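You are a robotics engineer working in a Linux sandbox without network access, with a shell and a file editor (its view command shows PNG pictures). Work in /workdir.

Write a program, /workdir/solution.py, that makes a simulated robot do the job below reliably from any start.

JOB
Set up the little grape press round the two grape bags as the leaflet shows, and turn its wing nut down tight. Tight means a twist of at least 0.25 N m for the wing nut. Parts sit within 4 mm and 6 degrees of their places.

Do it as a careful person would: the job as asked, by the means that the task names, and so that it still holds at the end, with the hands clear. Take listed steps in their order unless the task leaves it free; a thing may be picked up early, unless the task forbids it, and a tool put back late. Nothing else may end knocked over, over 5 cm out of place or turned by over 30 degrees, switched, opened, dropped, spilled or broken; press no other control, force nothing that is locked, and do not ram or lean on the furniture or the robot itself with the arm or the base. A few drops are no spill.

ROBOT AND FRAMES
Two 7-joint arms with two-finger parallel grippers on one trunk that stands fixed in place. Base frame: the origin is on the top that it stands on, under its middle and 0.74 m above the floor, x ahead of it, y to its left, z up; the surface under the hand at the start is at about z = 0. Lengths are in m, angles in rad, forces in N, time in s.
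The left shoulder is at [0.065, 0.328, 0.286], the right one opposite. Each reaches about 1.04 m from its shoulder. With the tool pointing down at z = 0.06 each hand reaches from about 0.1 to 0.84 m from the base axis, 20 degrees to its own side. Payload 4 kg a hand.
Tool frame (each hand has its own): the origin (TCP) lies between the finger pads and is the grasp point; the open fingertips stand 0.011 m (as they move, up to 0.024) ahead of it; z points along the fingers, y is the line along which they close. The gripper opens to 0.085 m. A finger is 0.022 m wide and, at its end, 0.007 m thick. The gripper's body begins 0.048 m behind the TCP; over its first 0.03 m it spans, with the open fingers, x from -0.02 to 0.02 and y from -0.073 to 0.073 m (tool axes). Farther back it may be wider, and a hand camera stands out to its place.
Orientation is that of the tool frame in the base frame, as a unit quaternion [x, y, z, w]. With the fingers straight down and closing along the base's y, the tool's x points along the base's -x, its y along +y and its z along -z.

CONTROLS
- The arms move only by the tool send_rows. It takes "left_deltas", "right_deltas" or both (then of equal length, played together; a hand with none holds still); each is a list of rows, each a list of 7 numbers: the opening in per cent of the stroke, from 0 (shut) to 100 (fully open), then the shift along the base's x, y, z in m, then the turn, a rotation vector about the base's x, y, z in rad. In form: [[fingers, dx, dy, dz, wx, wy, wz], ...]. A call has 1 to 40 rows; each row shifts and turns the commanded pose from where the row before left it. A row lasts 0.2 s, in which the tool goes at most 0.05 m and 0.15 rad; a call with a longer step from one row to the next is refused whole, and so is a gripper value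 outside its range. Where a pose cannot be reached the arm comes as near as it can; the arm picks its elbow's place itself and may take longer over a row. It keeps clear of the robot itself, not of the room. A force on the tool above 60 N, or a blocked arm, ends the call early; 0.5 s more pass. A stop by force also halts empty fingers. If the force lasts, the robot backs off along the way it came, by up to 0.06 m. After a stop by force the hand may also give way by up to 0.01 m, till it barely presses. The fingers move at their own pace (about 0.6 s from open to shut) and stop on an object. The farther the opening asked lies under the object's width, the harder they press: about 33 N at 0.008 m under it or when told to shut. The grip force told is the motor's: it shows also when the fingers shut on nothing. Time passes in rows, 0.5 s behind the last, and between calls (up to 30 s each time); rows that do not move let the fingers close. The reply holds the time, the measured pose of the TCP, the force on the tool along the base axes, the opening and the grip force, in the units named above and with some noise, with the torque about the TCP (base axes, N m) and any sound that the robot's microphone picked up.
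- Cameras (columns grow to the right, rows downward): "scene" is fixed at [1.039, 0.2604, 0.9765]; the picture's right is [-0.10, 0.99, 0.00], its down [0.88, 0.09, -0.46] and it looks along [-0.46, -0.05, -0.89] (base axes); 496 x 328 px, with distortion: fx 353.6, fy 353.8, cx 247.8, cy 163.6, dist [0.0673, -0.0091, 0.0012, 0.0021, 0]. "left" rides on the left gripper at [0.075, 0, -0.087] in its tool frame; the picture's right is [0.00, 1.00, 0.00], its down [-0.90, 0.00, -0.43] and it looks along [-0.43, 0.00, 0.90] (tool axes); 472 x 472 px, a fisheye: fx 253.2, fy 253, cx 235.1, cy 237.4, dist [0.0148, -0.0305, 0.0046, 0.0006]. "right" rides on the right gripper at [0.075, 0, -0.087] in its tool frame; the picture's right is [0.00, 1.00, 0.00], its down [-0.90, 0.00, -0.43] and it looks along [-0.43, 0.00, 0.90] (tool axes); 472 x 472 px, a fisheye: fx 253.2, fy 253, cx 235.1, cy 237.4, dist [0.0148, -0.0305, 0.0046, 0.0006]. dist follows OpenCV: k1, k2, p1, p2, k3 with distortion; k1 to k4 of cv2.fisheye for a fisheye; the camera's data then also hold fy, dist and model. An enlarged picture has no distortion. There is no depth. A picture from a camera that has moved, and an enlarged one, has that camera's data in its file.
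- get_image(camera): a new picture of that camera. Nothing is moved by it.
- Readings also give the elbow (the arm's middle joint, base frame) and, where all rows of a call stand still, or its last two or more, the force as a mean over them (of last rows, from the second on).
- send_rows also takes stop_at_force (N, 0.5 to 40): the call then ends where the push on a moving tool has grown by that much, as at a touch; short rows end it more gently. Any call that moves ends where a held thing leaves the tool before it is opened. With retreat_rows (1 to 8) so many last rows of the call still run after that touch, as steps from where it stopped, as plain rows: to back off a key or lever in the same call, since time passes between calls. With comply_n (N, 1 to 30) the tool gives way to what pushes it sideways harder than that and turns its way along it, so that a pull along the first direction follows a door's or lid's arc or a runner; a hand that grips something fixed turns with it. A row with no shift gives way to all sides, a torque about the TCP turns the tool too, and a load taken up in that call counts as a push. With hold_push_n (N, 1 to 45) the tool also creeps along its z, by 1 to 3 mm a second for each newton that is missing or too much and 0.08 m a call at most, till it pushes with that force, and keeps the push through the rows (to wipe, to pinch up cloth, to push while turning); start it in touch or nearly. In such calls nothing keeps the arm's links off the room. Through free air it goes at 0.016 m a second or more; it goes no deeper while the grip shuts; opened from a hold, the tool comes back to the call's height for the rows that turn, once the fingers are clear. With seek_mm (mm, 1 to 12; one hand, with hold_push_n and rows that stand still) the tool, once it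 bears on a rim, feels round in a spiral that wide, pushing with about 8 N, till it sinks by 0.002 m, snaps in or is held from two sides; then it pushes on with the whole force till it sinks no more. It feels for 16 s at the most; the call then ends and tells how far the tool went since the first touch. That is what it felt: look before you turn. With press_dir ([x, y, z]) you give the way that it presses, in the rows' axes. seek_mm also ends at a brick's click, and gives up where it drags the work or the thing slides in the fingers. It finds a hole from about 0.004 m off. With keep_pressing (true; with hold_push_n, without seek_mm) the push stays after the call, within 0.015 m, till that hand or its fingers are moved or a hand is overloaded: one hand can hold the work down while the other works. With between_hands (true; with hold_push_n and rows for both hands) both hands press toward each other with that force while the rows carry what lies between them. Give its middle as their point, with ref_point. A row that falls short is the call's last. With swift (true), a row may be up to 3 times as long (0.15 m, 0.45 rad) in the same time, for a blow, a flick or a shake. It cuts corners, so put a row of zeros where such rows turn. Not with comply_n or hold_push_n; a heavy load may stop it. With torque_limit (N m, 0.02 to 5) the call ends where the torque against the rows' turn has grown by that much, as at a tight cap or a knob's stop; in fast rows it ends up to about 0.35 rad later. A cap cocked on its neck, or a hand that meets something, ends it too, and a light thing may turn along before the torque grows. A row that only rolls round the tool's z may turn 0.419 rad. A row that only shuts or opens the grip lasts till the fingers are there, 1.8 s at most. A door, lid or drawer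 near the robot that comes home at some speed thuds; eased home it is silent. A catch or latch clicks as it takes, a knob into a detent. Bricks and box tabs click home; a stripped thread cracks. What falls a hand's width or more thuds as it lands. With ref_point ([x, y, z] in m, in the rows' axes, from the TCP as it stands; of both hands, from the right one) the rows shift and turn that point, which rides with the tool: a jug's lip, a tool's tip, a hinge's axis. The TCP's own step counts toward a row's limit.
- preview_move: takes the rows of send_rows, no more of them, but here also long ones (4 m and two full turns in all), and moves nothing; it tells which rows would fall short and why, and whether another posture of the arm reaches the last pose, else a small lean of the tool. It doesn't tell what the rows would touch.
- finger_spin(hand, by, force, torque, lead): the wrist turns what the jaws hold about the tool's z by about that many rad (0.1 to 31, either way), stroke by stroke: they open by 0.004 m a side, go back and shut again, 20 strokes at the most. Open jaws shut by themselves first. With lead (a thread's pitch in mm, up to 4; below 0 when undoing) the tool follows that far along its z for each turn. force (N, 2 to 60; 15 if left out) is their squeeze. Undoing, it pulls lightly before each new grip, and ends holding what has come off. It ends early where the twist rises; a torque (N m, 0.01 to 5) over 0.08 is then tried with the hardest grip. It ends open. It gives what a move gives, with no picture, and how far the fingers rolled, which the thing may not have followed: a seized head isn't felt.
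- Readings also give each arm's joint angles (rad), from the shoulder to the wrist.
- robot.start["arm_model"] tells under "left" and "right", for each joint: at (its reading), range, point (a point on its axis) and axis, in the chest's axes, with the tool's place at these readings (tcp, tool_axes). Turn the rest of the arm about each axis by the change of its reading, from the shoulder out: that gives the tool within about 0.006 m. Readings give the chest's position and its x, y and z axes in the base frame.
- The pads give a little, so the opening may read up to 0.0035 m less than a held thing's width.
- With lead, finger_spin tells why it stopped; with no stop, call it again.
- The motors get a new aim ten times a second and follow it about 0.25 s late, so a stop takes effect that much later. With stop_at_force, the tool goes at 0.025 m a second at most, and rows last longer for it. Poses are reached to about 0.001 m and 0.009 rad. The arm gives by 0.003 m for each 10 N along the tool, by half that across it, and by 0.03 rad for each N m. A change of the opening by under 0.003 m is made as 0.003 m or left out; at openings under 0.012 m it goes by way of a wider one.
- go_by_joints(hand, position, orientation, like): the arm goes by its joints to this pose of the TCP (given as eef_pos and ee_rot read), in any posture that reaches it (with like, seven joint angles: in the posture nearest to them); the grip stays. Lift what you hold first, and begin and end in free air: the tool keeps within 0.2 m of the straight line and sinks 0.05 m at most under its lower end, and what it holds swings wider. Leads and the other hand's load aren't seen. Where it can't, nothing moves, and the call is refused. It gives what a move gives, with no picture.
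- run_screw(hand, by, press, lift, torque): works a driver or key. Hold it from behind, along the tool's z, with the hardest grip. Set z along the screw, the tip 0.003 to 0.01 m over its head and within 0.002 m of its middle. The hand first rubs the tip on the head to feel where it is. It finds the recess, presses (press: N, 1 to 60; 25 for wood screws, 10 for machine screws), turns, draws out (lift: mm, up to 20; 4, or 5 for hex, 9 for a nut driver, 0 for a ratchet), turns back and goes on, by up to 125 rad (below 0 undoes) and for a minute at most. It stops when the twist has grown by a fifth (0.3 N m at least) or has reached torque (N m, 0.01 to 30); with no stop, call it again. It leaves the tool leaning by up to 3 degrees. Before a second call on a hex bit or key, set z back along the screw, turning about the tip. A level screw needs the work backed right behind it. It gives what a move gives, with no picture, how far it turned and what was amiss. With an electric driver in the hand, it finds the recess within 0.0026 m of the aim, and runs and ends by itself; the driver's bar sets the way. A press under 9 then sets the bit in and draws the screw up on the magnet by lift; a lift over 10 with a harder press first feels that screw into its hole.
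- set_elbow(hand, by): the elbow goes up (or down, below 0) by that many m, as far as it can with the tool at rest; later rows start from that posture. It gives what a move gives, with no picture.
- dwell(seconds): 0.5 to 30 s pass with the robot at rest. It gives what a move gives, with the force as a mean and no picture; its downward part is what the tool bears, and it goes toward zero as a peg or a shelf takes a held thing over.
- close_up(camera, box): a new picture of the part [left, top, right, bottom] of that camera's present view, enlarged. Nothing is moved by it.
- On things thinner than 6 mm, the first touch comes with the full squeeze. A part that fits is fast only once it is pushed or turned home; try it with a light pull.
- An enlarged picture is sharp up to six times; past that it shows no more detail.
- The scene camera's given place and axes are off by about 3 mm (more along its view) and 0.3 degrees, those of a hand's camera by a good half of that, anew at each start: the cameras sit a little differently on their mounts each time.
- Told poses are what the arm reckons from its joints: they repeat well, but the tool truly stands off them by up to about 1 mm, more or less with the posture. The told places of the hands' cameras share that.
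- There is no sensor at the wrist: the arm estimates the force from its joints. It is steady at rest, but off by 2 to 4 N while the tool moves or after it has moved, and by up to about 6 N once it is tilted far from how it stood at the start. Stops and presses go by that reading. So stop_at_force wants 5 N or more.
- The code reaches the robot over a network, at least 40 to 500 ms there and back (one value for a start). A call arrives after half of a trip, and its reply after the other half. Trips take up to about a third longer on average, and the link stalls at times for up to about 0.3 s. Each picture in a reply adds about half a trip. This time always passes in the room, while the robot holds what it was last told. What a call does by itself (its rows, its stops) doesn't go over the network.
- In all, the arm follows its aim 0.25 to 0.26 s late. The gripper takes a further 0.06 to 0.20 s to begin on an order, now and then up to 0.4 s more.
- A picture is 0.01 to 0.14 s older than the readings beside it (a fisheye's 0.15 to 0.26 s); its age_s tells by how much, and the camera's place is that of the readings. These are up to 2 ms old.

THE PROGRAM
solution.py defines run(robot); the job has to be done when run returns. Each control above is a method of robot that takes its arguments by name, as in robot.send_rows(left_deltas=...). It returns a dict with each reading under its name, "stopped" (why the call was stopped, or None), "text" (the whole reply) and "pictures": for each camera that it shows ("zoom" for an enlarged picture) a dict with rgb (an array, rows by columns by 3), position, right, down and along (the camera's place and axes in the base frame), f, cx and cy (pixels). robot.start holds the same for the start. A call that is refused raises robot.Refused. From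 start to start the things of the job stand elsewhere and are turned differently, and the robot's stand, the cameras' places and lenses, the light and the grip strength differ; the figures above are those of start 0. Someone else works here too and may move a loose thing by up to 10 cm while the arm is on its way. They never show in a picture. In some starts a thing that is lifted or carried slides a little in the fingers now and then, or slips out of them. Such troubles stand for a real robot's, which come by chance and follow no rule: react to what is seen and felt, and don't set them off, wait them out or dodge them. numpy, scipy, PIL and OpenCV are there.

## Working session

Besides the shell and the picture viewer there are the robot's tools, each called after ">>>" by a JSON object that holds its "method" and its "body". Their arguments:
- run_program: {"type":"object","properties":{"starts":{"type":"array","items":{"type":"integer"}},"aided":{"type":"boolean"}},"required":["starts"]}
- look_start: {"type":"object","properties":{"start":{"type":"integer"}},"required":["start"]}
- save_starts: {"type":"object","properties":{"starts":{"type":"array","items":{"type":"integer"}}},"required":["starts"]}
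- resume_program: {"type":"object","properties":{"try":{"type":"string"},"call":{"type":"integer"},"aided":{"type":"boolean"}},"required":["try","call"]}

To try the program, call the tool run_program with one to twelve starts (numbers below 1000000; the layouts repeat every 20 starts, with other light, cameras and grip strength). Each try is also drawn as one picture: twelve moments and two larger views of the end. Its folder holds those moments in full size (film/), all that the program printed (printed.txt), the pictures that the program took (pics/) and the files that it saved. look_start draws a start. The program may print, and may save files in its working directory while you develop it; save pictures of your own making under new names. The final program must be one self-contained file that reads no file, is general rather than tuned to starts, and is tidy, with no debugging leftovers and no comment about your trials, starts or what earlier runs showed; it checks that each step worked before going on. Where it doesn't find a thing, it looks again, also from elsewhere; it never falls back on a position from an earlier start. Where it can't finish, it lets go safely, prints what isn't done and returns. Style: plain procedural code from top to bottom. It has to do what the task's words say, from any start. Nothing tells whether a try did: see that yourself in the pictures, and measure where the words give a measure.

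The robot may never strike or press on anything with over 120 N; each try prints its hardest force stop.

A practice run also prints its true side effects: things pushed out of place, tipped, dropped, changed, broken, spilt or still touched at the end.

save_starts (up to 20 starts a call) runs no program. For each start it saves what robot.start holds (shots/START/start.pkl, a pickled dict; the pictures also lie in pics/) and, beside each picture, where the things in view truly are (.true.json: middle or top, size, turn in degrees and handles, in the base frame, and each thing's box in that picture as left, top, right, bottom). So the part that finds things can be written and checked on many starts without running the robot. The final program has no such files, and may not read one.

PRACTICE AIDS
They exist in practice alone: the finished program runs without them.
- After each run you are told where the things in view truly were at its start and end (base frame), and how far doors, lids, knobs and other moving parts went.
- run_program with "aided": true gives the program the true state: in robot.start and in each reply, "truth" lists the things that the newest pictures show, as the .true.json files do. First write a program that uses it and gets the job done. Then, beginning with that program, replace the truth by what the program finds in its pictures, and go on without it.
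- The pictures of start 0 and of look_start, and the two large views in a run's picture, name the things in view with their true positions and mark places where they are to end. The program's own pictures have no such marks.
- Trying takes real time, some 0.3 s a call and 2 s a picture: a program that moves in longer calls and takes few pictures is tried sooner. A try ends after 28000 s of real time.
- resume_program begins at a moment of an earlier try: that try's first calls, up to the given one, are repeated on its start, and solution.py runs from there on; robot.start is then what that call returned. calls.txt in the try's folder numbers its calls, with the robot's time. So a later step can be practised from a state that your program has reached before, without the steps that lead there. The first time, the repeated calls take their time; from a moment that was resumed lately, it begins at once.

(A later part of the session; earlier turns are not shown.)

```bash
cd /workdir && cat src/e_reach.py src/f_plan.py
```

```text
# ---------------------------------------------------------------- reach and room

SHOULDERS = {"left": np.array([0.06, 0.33, 0.2858]), "right": np.array([0.06, -0.33, 0.2858])}
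UPPER_ARM, FOREARM, HAND_LENGTH = 0.4207, 0.3144, 0.3095
DOWN = np.diag([1.0, -1.0, -1.0])
MARGINS = ((0.008, 0.0), (0.005, 0.4), (0.003, 1.2), (0.0015, 3.0))


def turns(angles, axis):
    return Rotation.from_rotvec(np.outer(angles, axis)).as_matrix()


def stances_of(hand, poses):
    """Tool poses as stances: the wrist's bearing, reach and height from the shoulder, two leans and a roll.

    The leans turn with the roll, so a load stays upright on the way from one stance to another."""
    poses = np.reshape(poses, (-1, 4, 4))
    wrist = poses[:, :3, 3] - HAND_LENGTH * poses[:, :3, 2] - SHOULDERS[hand]
    bearing = np.arctan2(wrist[:, 1], wrist[:, 0])
    R = turns(-bearing, UP) @ poses[:, :3, :3] @ DOWN
    lean = unit(np.cross(R[:, 2], UP)) * np.arccos(np.clip(R[:, 2, 2:], -1, 1))
    R = R @ Rotation.from_rotvec(-lean).as_matrix()
    return np.c_[bearing, np.hypot(wrist[:, 0], wrist[:, 1]), wrist[:, 2], lean[:, :2],
                 np.arctan2(R[:, 1, 0], R[:, 0, 0])]


def hand_turns(stances):
    lean = Rotation.from_rotvec(np.c_[stances[:, 3:5], np.zeros(len(stances))]).as_matrix()
    return turns(stances[:, 5], UP) @ lean @ DOWN


def poses_of(hand, stances):
    stances = np.atleast_2d(stances)
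    bearing, reach, height = stances[:, :3].T
    poses = np.tile(np.eye(4), (len(stances), 1, 1))
    poses[:, :3, :3] = turns(bearing, UP) @ hand_turns(stances)
    poses[:, :3, 3] = (SHOULDERS[hand] + np.c_[reach * np.cos(bearing), reach * np.sin(bearing), height]
                       + HAND_LENGTH * poses[:, :3, 2])
    return poses


def joints_of(stances):
    """Joint angles with the elbow up, each counted as a right-handed turn of the upright arm."""
    bearing, reach, height = stances[:, :3].T
    cosine = (reach ** 2 + height ** 2 - UPPER_ARM ** 2 - FOREARM ** 2) / (2 * UPPER_ARM * FOREARM)
    elbow = np.arccos(np.clip(cosine, -1, 1))
    shoulder = np.arctan2(reach, height) - np.arctan2(FOREARM * np.sin(elbow), UPPER_ARM + FOREARM * np.cos(elbow))
    M = turns(-shoulder - elbow, (0, 1, 0)) @ hand_turns(stances) * (-1, -1, 1)
    way = np.where(M[:, 0, 2] < 0, -1, 1)
    return np.c_[bearing, shoulder, 0 * bearing, elbow, np.arctan2(way * M[:, 1, 2], way * M[:, 0, 2]),
                 way * np.arccos(np.clip(M[:, 2, 2], -1, 1)), np.arctan2(way * M[:, 2, 1], -way * M[:, 2, 0])]


def strain(stances):
    """How near the arm comes to its limits: 0 when at ease, 1 at the limit, more out of reach."""
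    stances = np.atleast_2d(stances)
    bearing, _, _, elbow, twist, bend, roll = joints_of(stances).T
    roll = np.maximum(np.abs(roll), np.abs(stances[:, 5]))
    return np.clip([(np.abs(bearing) - 2.0) / 0.7, (0.7 - elbow) / 0.45, (elbow - 2.25) / 0.22,
                    (np.abs(twist) - 0.6) / 1.1, (np.abs(bend) - 1.8) / 0.18, (roll - 2.2) / 0.6], 0, None).max(0)


def raised(stances, heights):
    """The stances at those heights at least, drawn in where the arm could not reach them."""
    stances = np.atleast_2d(stances)
    options = np.repeat(stances[:, None], 60, 1)
    options[..., 2] = np.maximum(stances[:, 2], heights)[:, None]
    options[..., 1] -= 0.005 * np.arange(60)
    easy = strain(options.reshape(-1, 6)).reshape(-1, 60) <= np.maximum(1.0, strain(stances))[:, None]
    return options[np.arange(len(stances)), easy.argmax(1)]


def above(hand, T, by):
    stance = stances_of(hand, T)
    return poses_of(hand, raised(stance, stance[:, 2] + by))[0]


def arm_points(hand, stances):
    """For each stance, points on the underside of the upper arm and the forearm, outside of the shoulder's post."""
    bearing, shoulder = joints_of(stances)[:, :2].T
    elbow = UPPER_ARM * np.c_[np.sin(shoulder), np.cos(shoulder)]
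    line = np.concatenate([np.linspace(0.4 * elbow, elbow, 18, axis=1), np.linspace(elbow, stances[:, 1:3], 22, axis=1)], 1)
    points = np.concatenate([np.insert(np.maximum(line - (0, 0.05), (0.1, -1)), 1, y, 2) for y in (-0.045, 0, 0.045)], 1)
    return points @ turns(bearing, UP).transpose(0, 2, 1) + SHOULDERS[hand]


def relief(things, centre, size, cell):
    """A map of the heights of things and of the robot's stand, out to size from the centre."""
    low, count = np.asarray(centre)[:2] - size, int(2 * size / cell)
    heights = np.zeros((count, count), np.float32)
    for shape, T in [(SHAPES[t["kind"]], t["pose"]) for t in things] + [(SHAPES["robot"], np.eye(4))]:
        points = apply(T, shape["points"])
        cells = np.rint((points[:, :2] - low) / cell).astype(int)
        inside = ((cells >= 0) & (cells < count)).all(1)
        np.maximum.at(heights, tuple(cells[inside].T), points[inside, 2])
        for piece in (p for p in shape["pieces"] if p["solid"]):
            cells = (apply(T, piece["corners"])[:, :2] - low) / cell
            a, b = (np.clip(np.ceil(c), 0, count).astype(int) for c in (cells.min(0), cells.max(0)))
            grid = low + cell * np.moveaxis(np.mgrid[a[0]:b[0], a[1]:b[1]], 0, 2)
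            normals = piece["normals"] @ T[:3, :3].T
            slope = np.where(np.abs(normals[:, 2]) < 1e-6, 1e-6, normals[:, 2])
            level = (piece["offsets"] + normals @ T[:3, 3] - grid @ normals[:, :2].T) / slope
            top, bottom = level[..., slope > 0].min(2), level[..., slope < 0].max(2)
            patch = heights[a[0]:b[0], a[1]:b[1]]
            np.maximum(patch, np.where(top >= bottom, top, 0), out=patch)
    return {"low": low, "cell": cell, 0: heights}


def heights_under(ground, points, margin):
    """The heights under the points of the relief, which is widened by the margin."""
    if margin not in ground:
        radius = margin / ground["cell"]
        x, y = np.mgrid[-int(radius):int(radius) + 1, -int(radius):int(radius) + 1]
        ground[margin] = cv2.dilate(ground[0], (np.hypot(x, y) <= radius).astype(np.uint8))
    cells = np.clip(np.rint((points[..., :2] - ground["low"]) / ground["cell"]).astype(int), 0, len(ground[0]) - 1)
    return ground[margin][cells[..., 0], cells[..., 1]]


def headroom(ground, points, margin):
    return (points[..., 2] - heights_under(ground, points, margin)).min(-1)


def tightness(ground, points):
    """A cost for the room that the points have beside things; endless where they have none."""
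    cost = np.inf
    for margin, price in MARGINS[::-1]:
        if headroom(ground, points, margin) < 0.002:
            break
        cost = price
    return cost


def whole_relief(things):
    return relief(things, (0.3, 0.1), 1.0, 0.004)


def riding(poses, points):
    return points @ poses[:, :3, :3].transpose(0, 2, 1) + poses[:, None, :3, 3]


def over_the_relief(hand, way, heights, body, ground):
    """The stances of a way, lifted on ramps till the body and the arm clear everything; None if they cannot."""
    tcp = poses_of(hand, way)[:, :3, 3]
    along = np.r_[0, np.cumsum(np.linalg.norm(np.diff(np.c_[tcp[:, :2], 0.05 * way[:, 5]], axis=0), axis=1))]
    for _ in range(8):
        heights = (heights - 2.5 * np.abs(along[:, None] - along)).max(1)
        stances = raised(way, heights)
        points = np.concatenate([riding(poses_of(hand, stances), body), arm_points(hand, stances)], 1)
        lack = np.maximum(0.02 - headroom(ground, points, 0.016), 0)
        if lack.max() < 0.005:
            return stances if strain(stances).max() <= max(1.15, *strain(way[[0, -1]])) else None
        heights = stances[:, 2] + lack
        if heights.max() > 0.55:
            break
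    return None


def carrying_risk(poses, load, ground, table):
    """A cost for a way: its length, weighted by how far and onto what the load would fall."""
    points = riding(poses, load)
    risk = (1 + 12 * points[..., 2].min(1) + 5 * (heights_under(ground, points, 0.016) > 0).any(1)
            + 40 * (~on_table(table, points)).mean(1))
    return risk[1:] @ np.linalg.norm(np.diff(points.mean(1), axis=0), axis=1)


def way_through(*stances):
    return np.concatenate([np.linspace(a, b, int(np.abs(b - a) @ ((a[1] + b[1]) / 2 + 0.05, 1, 0, 0.3, 0.3, 0.1) / 0.01) + 3)
                           for a, b in zip(stances, stances[1:])])


def find_route(hand, start, goal, fingers, load, ground, table):
    """A way from pose to pose in three legs: up, across and down. A load is carried low and over bare table.

    The way across is straight or bowed; where a post stands in it, the hand swings round close to its shoulder."""
    a, b = stances_of(hand, [start, goal])
    straight, radius = way_through(a, b), (a[1] + b[1]) / 2 + 0.05
    run = (b - a)[:2] * (radius, 1)
    bow = np.outer(np.sin(np.linspace(0, np.pi, len(straight))), np.r_[run[1] / radius, -run[0], 0, 0, 0, 0])
    bowed = [straight + size * bow / (np.linalg.norm(run) + 0.1) for size in (0, 0.06, -0.06, 0.12, -0.12, 0.18, -0.18, 0.25, -0.25)]
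    tucked = [way_through(a, *(np.array([s[0], reach, s[2], 0, 0, roll]) for s in (a, b)), b)
              for reach in (0.45, 0.3, 0.2, 0.17) for roll in sorted((0, 1.57, -1.57), key=lambda r: abs(r - a[5]) + abs(r - b[5]))]
    for ways, floor in itertools.product((bowed, tucked), np.arange(min(a[2], b[2]), 0.5, 0.06)):
        routes = []
        for way in map(np.copy, ways):
            if len(load):
                way[1:-1, 2] = min(a[2], b[2])
            way = over_the_relief(hand, way, np.maximum(way[:, 2], floor), np.r_[fingers, load], ground)
            if way is not None:
                up, down = (raised(np.tile(s, (8, 1)), np.linspace(s[2], top[2], 8)) for s, top in ((a, way[0]), (b, way[-1])))
                routes.append([poses_of(hand, leg) for leg in (up, way, down[::-1])])
                if not len(load):
                    return routes[0]
        if routes:
            return min(routes, key=lambda route: carrying_risk(route[1], load, ground, table))
    return None


# ---------------------------------------------------------------- where the parts go, and how to hold them

STEPS = (("bag", [flat(0, y, FLOOR) for y in (0.03, -0.03)]),
         ("half", [flat(0, 0, FLOOR, yaw) for yaw in (0, np.pi)]),
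         ("staple", [flat(x, 0, FLOOR + EYE[2] - PIN_LENGTH) for x in (EYE[0], -EYE[0])]),
         ("board", [flat(0, 0, FLOOR + 0.05, yaw) for yaw in (0, np.pi)]),
         ("block", [flat(x, 0, FLOOR + 0.08, np.pi / 2) for x in (0.029, -0.029)]),
         ("block", [flat(0, y, FLOOR + 0.102) for y in (0.029, -0.029)]),
         ("plate", [flat(0, 0, FLOOR + 0.124)]),
         ("nut", [flat(0, 0, THREAD_START)]))
LIKE_TURNS = {"bag": 2, "half": 1, "staple": 2, "board": 1, "block": 2, "plate": 18, "nut": 18}
# the turns by which a part that has fallen may have come to lie
TOPPLED = {"staple": [(0, np.pi / 2, 0)], "bag": [(np.pi / 2, 0, 0)], "half": [(np.pi / 2, 0, 0), (-np.pi / 2, 0, 0)]}
RELEASE = 0.006


def expect(trouble):
    if trouble:
        raise RuntimeError(trouble)


def the_pan(world):
    pans = [thing for thing in world["things"] if thing["kind"] == "pan"]
    expect(not pans and "the pan is not found")
    return pans[0]


def middle_of(thing):
    return apply(thing["pose"], SHAPES[thing["kind"]]["middle"])


def distance(thing, other):
    return np.linalg.norm(middle_of(thing) - middle_of(other))


def pinches(kind, upright):
    """Where a part can be pinched: middle, bearing of the closing line, width and cost."""
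    if kind == "half":
        slats = np.pi / 2 + 0.1537 * np.arange(-9, 10, 2)
        rim = [((0.0702 * np.cos(a), 0.0702 * np.sin(a), 0.092), a, 0.0105, 3 * abs(a - np.pi / 2)) for a in slats]
        ends = [((0.0691 * np.cos(a), 0.0691 * np.sin(a), z), a, 0.0082, 2) for a in slats[[0, -1]] for z in (0.038, 0.046)]
        return rim[2:-2] if upright else rim + ends
    if kind == "plate":
        return [((0, 0, 0.016), a, 0.036, 0) for a in np.radians(np.arange(0, 180, 15))]
    if kind == "staple":
        return [((x, 0, z), np.pi / 2, 0.034, cost) for x, z, cost in ((0, 0.047, 0), (0.006, 0.038, 6), (-0.006, 0.038, 6))]
    y, z, width, offsets = {"bag": (0, 0.029, 0.0416, (0, 0.012, 0.019, 0.025)), "nut": (0, 0.016, 0.034, (0,)),
                            "board": (0.029, 0.021, 0.02, (0, 0.012, 0.016, 0.02, 0.024)),
                            "block": (0, 0.011, 0.022, (0, 0.012, 0.018, 0.023, 0.028))}[kind]
    return [((x, y, z), np.pi / 2, width, (x / 0.025) ** 2) for x in {*offsets, *np.negative(offsets)}]


@functools.lru_cache(maxsize=None)
def grips_of(kind, upright):
    """Tool poses in the part's frame, with their widths and costs."""
    grips = []
    for (middle, bearing, width, cost), flip, tilt, depth in itertools.product(
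            pinches(kind, upright), (0, np.pi), np.radians(np.arange(-150, 151, 6)), (0.01, 0.007, 0.004, 0.001)):
        R = turn((0, 0, bearing + flip + np.pi / 2)) @ turn((0, tilt, 0)) @ DOWN
        tcp = middle + (depth - linkage(width)[1]) * R[:, 2]
        grips.append((pose(tcp, R), width, cost + (0.01 - depth) ** 2 / 0.007 ** 2))
    return tuple(map(np.array, zip(*grips)))


def is_upright(thing):
    return bool(thing["pose"][2, 2] > 0.7)


def alike(kind, T):
    """All poses in which the part fills the same place."""
    return [T @ flat(0, 0, 0, 2 * np.pi * k / LIKE_TURNS[kind]) for k in range(LIKE_TURNS[kind])]


def effort(world, hand, poses, most_lean=1.05):
    """A cost for tool poses: for strain, for lean, and for being like one at which the hand has failed."""
    stances = stances_of(hand, poses)
    lean, load = np.hypot(stances[:, 3], stances[:, 4]), strain(stances)
    failures = sum((np.linalg.norm(poses[:, :3, 3] - T[:3, 3], axis=1) < 0.05)
                   & (np.einsum("nij,ij->n", poses[:, :3, :3], T[:3, :3]) > 2.85) for T in world["failures"][hand])
    return np.where((load <= 1) & (lean <= most_lean), 3 * load ** 2 + 2 * lean ** 2 + 3 * failures, np.inf)


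def fingers_at(T, held_width, width):
    """Points of the gripper opened to a width, its tips as far forward as they are on the held thing."""
    return apply(T, skin(gripper(width)) + (linkage(held_width)[1] - linkage(width)[1]) * UP)


def arm_has_room(hand, poses, ground, posts):
    """Whether the arm and the wrist clear everything, and the hand's body the robot's own posts."""
    body = skin(gripper(STROKE))
    arm = np.concatenate([riding(poses, body[body[:, 2] < -0.17]), arm_points(hand, stances_of(hand, poses))], 1)
    return min(headroom(ground, arm, 0.024).min(), headroom(posts, riding(poses, body[body[:, 2] < -0.06]), 0.024).min()) > 0.015


def plan_move(world, thing, targets, most_lean=1.05, skew=0.0):
    """The best hand, grip and target, out of (pose, cost) pairs, to carry a thing there; None if there is none.

    With a skew the hand takes the thing leaning across its closing line, and the thing rolls square in the grip."""
    grips, widths, costs = grips_of(thing["kind"], is_upright(thing))
    others = [t for t in world["things"] if t is not thing]
    takes = grips @ twisted(np.eye(4), np.array([0, 0, 0, skew, 0, 0]), 0.015 * UP)
    picks = thing["pose"] @ takes
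    whole, posts = whole_relief(others), whole_relief([])
    with_it, without = (relief(some, thing["pose"][:3, 3], 0.3, 0.001) for some in (others + [thing], others))
    there = relief(others, targets[0][0][:3, 3], 0.3, 0.001)

    @functools.lru_cache(maxsize=None)
    def at_pick(i):
        shut = tightness(without, fingers_at(picks[i], widths[i], widths[i]))
        return min((max(shut, tightness(with_it, fingers_at(picks[i], widths[i], widths[i] + play))), widths[i] + play)
                   for play in (0.02, 0.012, 0.03, 0.007))

    @functools.lru_cache(maxsize=None)
    def at_target(k, i):
        T = targets[k][0] @ grips[i]
        return tightness(there, np.concatenate([fingers_at(T, widths[i], widths[i] + play) for play in (0, RELEASE)]))

    options, best = [], None
    for hand in HANDS:
        so_far = costs + effort(world, hand, picks) + 20 * abs(skew)
        some = np.flatnonzero(np.isfinite(so_far))
        for k, (target, price) in enumerate(targets if len(some) else ()):
            total = so_far[some] + price + effort(world, hand, target @ grips[some], most_lean)
            options += [(c, hand, k, i) for c, i in zip(total, some) if np.isfinite(c)]
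    for cost, hand, k, i in sorted(options):
        limit = best["cost"] if best else np.inf
        if cost >= limit:
            break
        if cost + at_pick(i)[0] < limit and cost + at_pick(i)[0] + at_target(k, i) < limit and arm_has_room(
                hand, np.array([picks[i], targets[k][0] @ grips[i]]), whole, posts):
            best = {"cost": cost + at_pick(i)[0] + at_target(k, i), "hand": hand, "thing": thing, "take": takes[i],
                    "grip": grips[i], "width": widths[i], "opening": at_pick(i)[1], "choice": k}
    return best


def cheapest(plans):
    return min(filter(None, plans), key=lambda plan: plan["cost"], default=None)


def free_spots(world, thing):
    """Places on the table with room for a part and for the fingers round it, the handiest first."""
    ground = whole_relief([t for t in world["things"] if t is not thing])
    grid = ground_grid(ground["low"], ground["cell"], ground[0].shape)
    bare = cv2.morphologyEx(on_table(world["bare"], grid).astype(np.uint8), cv2.MORPH_CLOSE, np.ones((5, 5)))
    room = cv2.distanceTransform(bare * (ground[0] == 0), cv2.DIST_L2, 5) * ground["cell"] - SHAPES[thing["kind"]]["radius"]
    awkward = np.min([np.abs(np.linalg.norm(grid[..., :2] - at[:2], axis=2) - 0.45) for at in SHOULDERS.values()], 0)
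    far = np.linalg.norm(grid - the_pan(world)["pose"][:3, 3], axis=2)
    merit, spots = np.where(room > 0.01, np.minimum(room, 0.05) - awkward / 5 - far / 20, -np.inf), []
    while len(spots) < 4 and np.isfinite(merit.max()):
        spots.append(grid[np.unravel_index(merit.argmax(), merit.shape)])
        merit[np.linalg.norm(grid - spots[-1], axis=2) < 0.1] = -np.inf
    return spots


def toppled(kind):
    """The poses in which a part lies on the table when it is not upright, but for their place and bearing."""
    lying = [pose(R=turn(vec)) for vec in TOPPLED.get(kind, ())]
    return [shifted(T, -apply(T, SHAPES[kind]["corners"])[:, 2].min() * UP) for T in lying]


def rests_at(kind, spot):
    """Poses in which a part is put down with its middle over a spot, turned every way; a staple has to lie."""
    rests = [toppled(kind)[0] @ T for T in alike(kind, np.eye(4))] if kind == "staple" else [np.eye(4)]
    return [flat(*spot, yaw) @ shifted(rest, -apply(rest, SHAPES[kind]["middle"]) * (1, 1, 0))
            for rest in rests for yaw in np.radians(np.arange(0, 360, 30))]


def plan_stop(world, thing, stops):
    """The best move of a thing to one of the stops on the table, which are (pose, cost) pairs."""
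    for skews in ((0,), (0.17, -0.17), (0.3, -0.3)) if stops else ():
        plan = cheapest(plan_move(world, thing, stops, skew=skew) for skew in skews)
        if plan:
            return dict(plan, stop=stops[plan["choice"]][0])
    return None


def plan_part(world, loose, targets):
    """The next move that brings one of the loose parts of a kind to a target.

    It goes there at once, or by way of the table, or a neighbour that is in the fingers' way goes first."""
    kind = loose[0]["kind"]
    most_lean = 0.01 if kind == "nut" else 1.05
    plan = cheapest(plan_move(world, thing, targets, most_lean) for thing in loose if is_upright(thing) or kind == "staple")
    for thing in loose:
        rest = dict(world, things=[t for t in world["things"] if t is not thing])
        for spot in () if plan else free_spots(world, thing):
            onward = [(T, plan_move(rest, dict(thing, pose=T), targets, most_lean)) for T in rests_at(kind, spot)]
            plan = plan_stop(world, thing, [(T, move["cost"]) for T, move in onward if move])
            if plan:
                break
    near = [t for t in world["things"] if t["kind"] in LIKE_TURNS and t["kind"] != "staple" and "step" not in t
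            and 0 < distance(t, loose[0]) < 0.07 + SHAPES[kind]["radius"] + SHAPES[t["kind"]]["radius"] / 2]
    for thing in sorted(near, key=lambda t: distance(t, loose[0])):
        spots = [] if plan else [spot for spot in free_spots(world, thing) if np.linalg.norm(spot - middle_of(loose[0])) > 0.2]
        plan = plan or plan_stop(world, thing, [(T, 0) for spot in spots[:1] for T in rests_at(thing["kind"], spot)])
    return plan
```

```bash
cd /workdir && cat src/g_move.py src/h_look.py
```

```text
# ---------------------------------------------------------------- moving the arms

JOINT_SIGNS = {"left": np.array([-1, 1, 1, 1, 1, 1, 1]), "right": np.array([1, 1, -1, 1, -1, 1, -1])}
PARKED = {"left": np.array([1.3, 0.32, 0.42, 0, 0, 0]), "right": np.array([-1.3, 0.32, 0.42, 0, 0, 0])}


def tool(world, hand):
    reading = world["reading"]
    return pose(reading[hand + "_eef_pos"], Rotation.from_quat(reading[hand + "_ee_rot"]).as_matrix())


def jaw_width(world, hand):
    return world["reading"][hand + "_gripper_width"]


def holds(world, hand):
    return world["opening"][hand] == 0 and jaw_width(world, hand) > 0.004


def play(world, hand, steps, **options):
    """Plays steps of six numbers at the hand's present opening. Returns why they were stopped, or None."""
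    rows = [[100 * world["opening"][hand] / STROKE, *map(float, step)] for step in steps]
    for first in range(0, len(rows), 40):
        world["reading"] = world["robot"].send_rows(**{hand + "_deltas": rows[first:first + 40]}, **options)
        if world["reading"]["stopped"]:
            return world["reading"]["stopped"]
    return None


def set_jaws(world, hand, width):
    world["opening"][hand] = float(np.clip(width, 0, STROKE))
    play(world, hand, np.zeros((3, 6)))


def steps_between(A, B):
    return np.c_[B[:, :3, 3] - A[:, :3, 3], rotvec(B[:, :3, :3] @ A[:, :3, :3].transpose(0, 2, 1))]


def steps_along(poses, stride, eased=True):
    """Steps through the poses, none longer than the stride."""
    poses = np.array(poses)
    steps = steps_between(poses[:-1], poses[1:])
    lengths = np.maximum(np.linalg.norm(steps[:, :3], axis=1), np.linalg.norm(steps[:, 3:], axis=1) / 3)
    marks = np.r_[0, np.cumsum(lengths + 1e-9)]
    if marks[-1] < 1e-5:
        return np.zeros((0, 6))
    share = np.linspace(0, 1, int((1.5 if eased else 1) * marks[-1] / stride) + 2)
    at = np.minimum(marks[-1] * (share * share * (3 - 2 * share) if eased else share), marks[-1])
    path = np.tile(np.eye(4), (len(at), 1, 1))
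    path[:, :3, :3] = Slerp(marks, Rotation.from_matrix(poses[:, :3, :3]))(at).as_matrix()
    path[:, :3, 3] = np.c_[tuple(np.interp(at, marks, poses[:, k, 3]) for k in range(3))]
    return steps_between(path[:-1], path[1:])


def glide(world, hand, *goals, stride=0.012):
    """Straight moves through free air."""
    poses = [tool(world, hand), *goals]
    return play(world, hand, np.concatenate([steps_along(leg, stride) for leg in zip(poses, poses[1:])]
                                            + [np.zeros((1, 6))]))


def feel(world, hand, goals, force):
    """A slow move through the goals that ends at a touch."""
    return play(world, hand, steps_along([tool(world, hand), *goals], 0.004, False), stop_at_force=force)


def go_by_joints(world, hand, stance):
    T = poses_of(hand, stance)[0]
    world["reading"] = world["robot"].go_by_joints(
        hand=hand, position=T[:3, 3].tolist(), orientation=Rotation.from_matrix(T[:3, :3]).as_quat().tolist(),
        like=(joints_of(stance[None])[0] * JOINT_SIGNS[hand]).tolist())


def standing(world):
    """The things that are not in a hand."""
    return [thing for thing in world["things"] if thing is not world["load"]]


def travel(world, hand, goal):
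    """Takes the tool over everything to the goal, once the other hand is out of the way."""
    other = HANDS[hand == "left"]
    if world["busy"] == other:
        park(world, other)
    world["busy"] = hand
    fingers, load = skin(gripper(max(jaw_width(world, hand), world["opening"][hand])))[::3], np.zeros((0, 3))
    if world["load"]:
        load = apply(world["load"]["held"], skin(SHAPES[world["load"]["kind"]])[::3])
    route = find_route(hand, tool(world, hand), goal, fingers, load, whole_relief(standing(world)),
                       table_top(world["bare"]))
    expect(route is None and "no free way for the %s hand" % hand)
    stride = 0.03 if world["load"] else 0.048
    expect(play(world, hand, np.concatenate([steps_along(leg, stride) for leg in route] + [np.zeros((1, 6))])))
    note("joints", hand, np.array(world["reading"][hand + "_joint angles"]) * JOINT_SIGNS[hand] - joints_of(stances_of(hand, goal))[0])
    short, angle = gap(tool(world, hand), goal)
    expect((short > 0.01 or angle > 0.06) and "the %s hand fell short of its goal" % hand)


def park(world, hand):
    travel(world, hand, poses_of(hand, PARKED[hand])[0])


def mend_postures(world):
    """Brings an elbow that has wandered sideways back up."""
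    for hand in HANDS:
        if abs(world["reading"][hand + "_joint angles"][2]) > 0.6:
            park(world, hand)
            go_by_joints(world, hand, PARKED[hand])


def unfold(world):
    """Lifts both hands and brings the arms into the elbow-up posture, out at the sides."""
    for hand in HANDS:
        glide(world, hand, above(hand, tool(world, hand), 0.41 - tool(world, hand)[2, 3]), stride=0.04)
    for hand in HANDS:
        go_by_joints(world, hand, PARKED[hand])
    world["busy"] = None


# ---------------------------------------------------------------- looking

CAMERA = pose((0.075, 0, -0.087), np.array([[0, 1, 0], [-0.903, 0, -0.43], [-0.43, 0, 0.903]]).T)
COUNTS = {"pan": 1, "holder": 1, "bag": 2, "half": 2, "staple": 2, "board": 2, "block": 4, "plate": 1, "nut": 1}
UPRIGHT = {kind: [flat(0, 0, 0.004 * (kind == "staple"))] for kind in COUNTS}
# hand, bearing, reach and roll of the views from which the table is searched
OVERVIEWS = ((("left", 1.1, 0.3, 0), ("left", 0.9, 0.52, 0), ("left", 0.2, 0.56, 0), ("left", -0.5, 0.52, 0),
              ("left", -0.6, 0.3, 0), ("right", -0.5, 0.45, 0), ("right", 0.5, 0.52, 0), ("right", 0.9, 0.3, 0)),
             (("right", 0.2, 0.3, 1.5), ("right", 1.0, 0.5, -1.5), ("right", -0.6, 0.3, -1.5), ("left", -0.9, 0.42, 1.5),
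              ("left", -0.2, 0.4, -1.5), ("left", 0.5, 0.4, 1.5), ("left", 1.2, 0.42, -1.5)))


def solids(things, growth=0.0):
    return [(SHAPES[thing["kind"]], thing["pose"], growth) for thing in things]


def the_press(world):
    """The pan and the parts that are in their places."""
    return [thing for thing in world["things"] if thing["kind"] == "pan" or "step" in thing]


def look(world, camera, points=None):
    """A picture; with points, the part of it round them, enlarged."""
    robot = world["robot"]
    if points is None:
        picture = robot.get_image(camera=camera)["pictures"][camera]
    else:
        lens = dict(robot.start["pictures"][camera], pose=tool(world, camera) @ CAMERA @ world["mounts"][camera])
        pixels, limit = project(lens, points), np.array(lens["rgb"].shape[1::-1])
        half = np.clip(np.ptp(pixels, axis=0).max() / 2 + 12, 40, 170)
        centre = np.clip((pixels.min(0) + pixels.max(0)) / 2, half + 30, limit - half - 30)
        picture = robot.close_up(camera=camera, box=[int(v) for v in (*centre - half, *centre + half)])["pictures"]["zoom"]
    axes = Rotation.from_matrix(np.stack([picture["right"], picture["down"], picture["along"]], 1)).as_matrix()
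    view = dict(picture, camera=camera, told=pose(picture["position"], axes), blockers=[(SHAPES["robot"], np.eye(4), 0)])
    view["pose"] = view["told"] @ world["mounts"].get(camera, np.eye(4))
    if camera in HANDS:
        view["blockers"].append((gripper(jaw_width(world, camera)), tool(world, camera), 0.0015))
    return view


def outline_of(thing):
    return apply(thing["pose"], SHAPES[thing["kind"]]["corners"])


def refit(world, views, thing, spans, starts=None, **options):
    """Fits a thing to the views, with the others in the way, from its pose or from the best of several starts."""
    near = [t for t in world["things"] if t is not thing and distance(t, thing) < 0.35]
    return max((fit(views, SHAPES[thing["kind"]], T, spans, solids(near, 0.0005), **options) for T in starts or [thing["pose"]]),
               key=lambda result: result[1] * min(result[2], 40))


def choose(found, counts):
    """The likeliest things, so many of each kind; what several views agree on counts more."""
    def agree(a, b):
        turned = abs(wrap(yaw_of(a["pose"]) - yaw_of(b["pose"]), 2 * np.pi / LIKE_TURNS.get(a["kind"], 1)))
        return a["kind"] == b["kind"] and distance(a, b) < 0.02 and turned < 0.25

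    def clash(a, b):
        return {a["kind"], b["kind"]} != {"staple", "holder"} and distance(a, b) < (
            0.1 if "pan" in (a["kind"], b["kind"]) else 0.03)

    chosen = []
    for thing in sorted(found, key=lambda a: -a["score"] - 0.05 * min(3, sum(agree(a, b) for b in found))):
        if (thing["score"] > 0.55 and sum(t["kind"] == thing["kind"] for t in chosen) < counts[thing["kind"]]
                and not any(clash(thing, t) for t in chosen)):
            chosen.append(thing)
    return chosen


def survey(world):
    """Looks over the whole table from above, and takes stock of all that is not part of the press."""
    kept = the_press(world) + [thing for thing in world["things"]
                               if thing["kind"] == "leaflet" or thing.get("astray") and not thing.get("lost")]
    counts = {kind: count - sum(t["kind"] == kind for t in kept) for kind, count in COUNTS.items()}
    wanted = {kind: rests_of(world, kind) for kind in counts if counts[kind]}
    views, found = [], []
    for overviews in OVERVIEWS:
        for hand, bearing, reach, roll in overviews:
            travel(world, hand, poses_of(hand, np.array([bearing, reach, 0.42, 0, 0, roll]))[0])
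            views.append(look(world, hand))
            world["bare"] |= table_seen(views[-1])
            found += [dict(thing, view=views[-1]) for thing in
                      find_things(views[-1], wanted, tool(world, hand)[:3, 3], 0.45, 0.0025, solids(kept))]
        chosen = choose(found, counts)
        if sum(thing["score"] > 0.68 for thing in chosen) == sum(counts.values()):
            break
    world["things"] = kept + chosen
    if not any(thing["kind"] == "leaflet" for thing in kept):
        world["things"].append(find_leaflet(views, world["bare"]))


def sharpen(world):
    """Fits each newly found thing to the view that it was found in."""
    for thing in world["things"]:
        view = thing.pop("view", None)
        if view and thing["kind"] != "pan":
            view["pose"] = view["told"] @ world["mounts"][view["camera"]]
            T, share, _ = refit(world, [view], thing, freedom((0.008, 0.008, 0), (0, 0, 9)))
            if share > 0.5:
                thing["pose"] = T


def calibrate(world, hand):
    """Finds how a hand's camera truly sits, and where the pan is, from three views of the pan."""
    pan, shape, views = the_pan(world), SHAPES["pan"], []
    for roll in (-1.9, 0, 1.9):
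        hover_over(world, hand, pan["pose"][:3, 3], roll, 0.3)
        views.append(look(world, hand, apply(pan["pose"], np.c_[circle(0.125), np.full(24, 0.05)])))
    spans = freedom((0.008, 0.008, 0.005), (0.3, 0.3, 6))
    for yaws in ((0,), np.radians(np.arange(0, 360, 10))):
        rough = refit(world, views[1:2], pan, spans, [pan["pose"] @ flat(0, 0, 0, yaw) for yaw in yaws])[0]
        starts = [flat(*rough[:2, 3] + by, rough[2, 3], yaw_of(rough)) for by in circle(0.003, 5)]
        fits = [refit(world, [view], pan, spans, starts) for view in views]
        if np.mean([share for _, share, _ in fits]) > 0.8:
            break
    expect(min(share for _, share, _ in fits) < 0.6 and "the pan is not seen clearly")
    note("calibrate", hand, [(round(f[1], 2), f[2]) for f in fits])
    first = flat(*fits[1][0][:2, 3], 0, yaw_of(fits[1][0]))
    normal = np.diag(np.repeat([0.003, 0.003, 0.1, 0.0004, 0.0004, 0.0004], 3) ** -2.0)
    right = np.zeros(18)
    for n, (view, (T, _, _)) in enumerate(zip(views, fits)):
        profile = edge_profiles(view, shape, T, 0.002)
        rest, weight = pull(profile, np.zeros(len(profile["index"])), 1.5)
        rest += ((profile["points"] - apply(first, shape["points"][profile["index"]])) * profile["slope"]).sum(1)
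        own, axes = -twist_slope(profile, view["pose"][:3, 3]), view["pose"][:3, :3]
        slope = np.c_[own[:, :3] @ axes, own[:, 3:] @ axes, twist_slope(profile, first[:3, 3])[:, [0, 1, 5]],
                      np.kron(np.eye(3)[n], own[:, :3])]
        normal += slope.T @ (weight[:, None] * slope) / 4
        right += slope.T @ (weight * rest) / 4
    x = np.linalg.solve(normal, right)
    world["mounts"][hand] = world["mounts"][hand] @ pose(x[:3], turn(x[3:6]))
    pan["pose"] = twisted(first, np.array([x[6], x[7], 0, 0, 0, x[8]]), first[:3, 3])
    note("  mount", x[:3] * 1000, np.degrees(x[3:6]), "pan", pan["pose"][:2, 3], np.degrees(yaw_of(pan["pose"])), x[9:] * 1000)


def locate(world, hand, thing):
    """Brings a loose thing's pose up to date from the hand's camera. Returns whether it was seen."""
    view = look(world, hand)
    others = [t for t in world["things"] if t is not thing]
    guesses = [thing["pose"]]
    if thing.get("astray"):
        spans = freedom((0.004, 0.004, 0.003), (3, 3, 5))
    else:
        spans = freedom((0.006, 0.006, 0), (0, 0, 8))
        guesses += [t["pose"] for t in find_things(view, {thing["kind"]: UPRIGHT[thing["kind"]]}, middle_of(thing), 0.22,
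                                                   0.002, solids([t for t in others if t["kind"] != "holder"]))
                    if t["score"] > 0.6]
    fits = [fit([view], SHAPES[thing["kind"]], T, spans, solids(others, 0.0005)) for T in guesses]
    best = max(range(len(fits)), key=lambda k: fits[k][1] * (fits[k][2] > 20) + 0.05 * (k == 0))
    note("locate", thing["kind"], [(round(f[1], 2), f[2], np.round(1000 * gap(f[0], thing["pose"])[0], 1)) for f in fits])
    if fits[best][1] < 0.6:
        return False
    thing["pose"] = min(alike(thing["kind"], fits[best][0]), key=lambda T: gap(T, thing["pose"])[1])
    return True


def hover_over(world, hand, point, roll, height):
    """Takes the hand, with its wrist that high over the shoulder, to where its camera looks down on a point."""
    stance = stances_of(hand, pose(point, DOWN))[0]
    travel(world, hand, poses_of(hand, raised(np.r_[stance[:5], roll], height))[0])


def look_for(world, hand, thing):
    """Looks from higher up, and from several sides, for a thing that is not where it was."""
    for roll in (0, 1.8, -1.8):
        hover_over(world, hand, middle_of(thing), roll, 0.3)
        if locate(world, hand, thing):
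            return
    raise RuntimeError("the %s is not where it was" % thing["kind"])


def sight_load(world, hand, views):
    """Finds how the load sits between the fingers."""
    load, T = world["load"], tool(world, hand)
    expect(not holds(world, hand) and "the %s has left the fingers" % load["kind"])
    shape, before, pads = SHAPES[load["kind"]], T @ load["held"], apply(T, 0.015 * UP)
    spans = freedom((0.006, 0.0015, 0.006), (2.5, 8, 2.5), T[:3, :3])
    slides = list(itertools.product((0, -0.01, 0.01), (0,), (0, 0.01), (0,), (0, -0.25, 0.25, -0.5, 0.5), (0,)))
    for some in (slides[:1], slides):
        starts = [twisted(before, (np.reshape(slide, (2, 3)) @ T[:3, :3].T).ravel(), pads) for slide in some]
        found, share, count = max((fit(views, shape, start, spans, about=pads) for start in starts),
                                  key=lambda result: result[1] * min(result[2], 100))
        if share > 0.75:
            break
    # One picture tells depth poorly, so a load that has not slid is kept as far from the camera as it was.
    sight = T[:3, :3] @ turn((0, -0.63, 0))
    across, _, depth = (apply(found @ inv(before), pads) - pads) @ sight
    if abs(across) < 0.0012 and abs(depth) < 0.0035:
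        found = fit(views, shape, shifted(found, -depth * sight[:, 2]),
                    freedom((0.0015, 0.0015, 0.0004), (2.5, 3, 2.5), sight), about=pads, search=False)[0]
    change = inv(T) @ found @ inv(load["held"])
    note("load", load["kind"], round(share, 2), count, len(some), np.array([across, depth]) * 1000, (apply(change, (0, 0, 0.015)) - (0, 0, 0.015)) * 1000, np.degrees(rotvec(change[:3, :3])), "w", jaw_width(world, hand))
    expect(share < 0.5 and "the %s is not seen in the fingers" % load["kind"])
    load["pose"], load["held"] = found, inv(T) @ found


def joined(things, frame):
    """One model of several things, in the given frame."""
    pieces = []
    for thing in things:
        T = inv(frame) @ thing["pose"]
        for piece in SHAPES[thing["kind"]]["pieces"]:
            lines, normals = piece["lines"] @ T[:3, :3].T, piece["normals"] @ T[:3, :3].T
            lines[:, :2] += T[:3, 3]
            pieces.append(dict(piece, lines=lines, normals=normals, offsets=piece["offsets"] + normals @ T[:3, 3],
                               corners=apply(T, piece["corners"]), middle=apply(T, piece["middle"])))
    return model(pieces)


def sight_press(world, views):
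    """Brings the pose of the press up to date, as this camera sees it."""
    press, before = the_press(world), the_pan(world)["pose"]
    marks = [thing for thing in press if thing["kind"] in ("pan", "half")]
    others = [t for t in world["things"] if not any(t is mark for mark in marks)]
    T, share, count = fit(views, joined(marks, before), before, freedom((0.003, 0.003, 0), (0, 0, 1.5)),
                          solids(others, 0.001))
    note("press", round(share, 2), count, (T[:3, 3] - before[:3, 3]) * 1000, T[2, 3] * 1000, np.degrees(wrap(yaw_of(T) - yaw_of(before))))
    expect(share < 0.5 and "the press is not where it was")
    for thing in press:
        thing["pose"] = T @ inv(before) @ thing["pose"]
```

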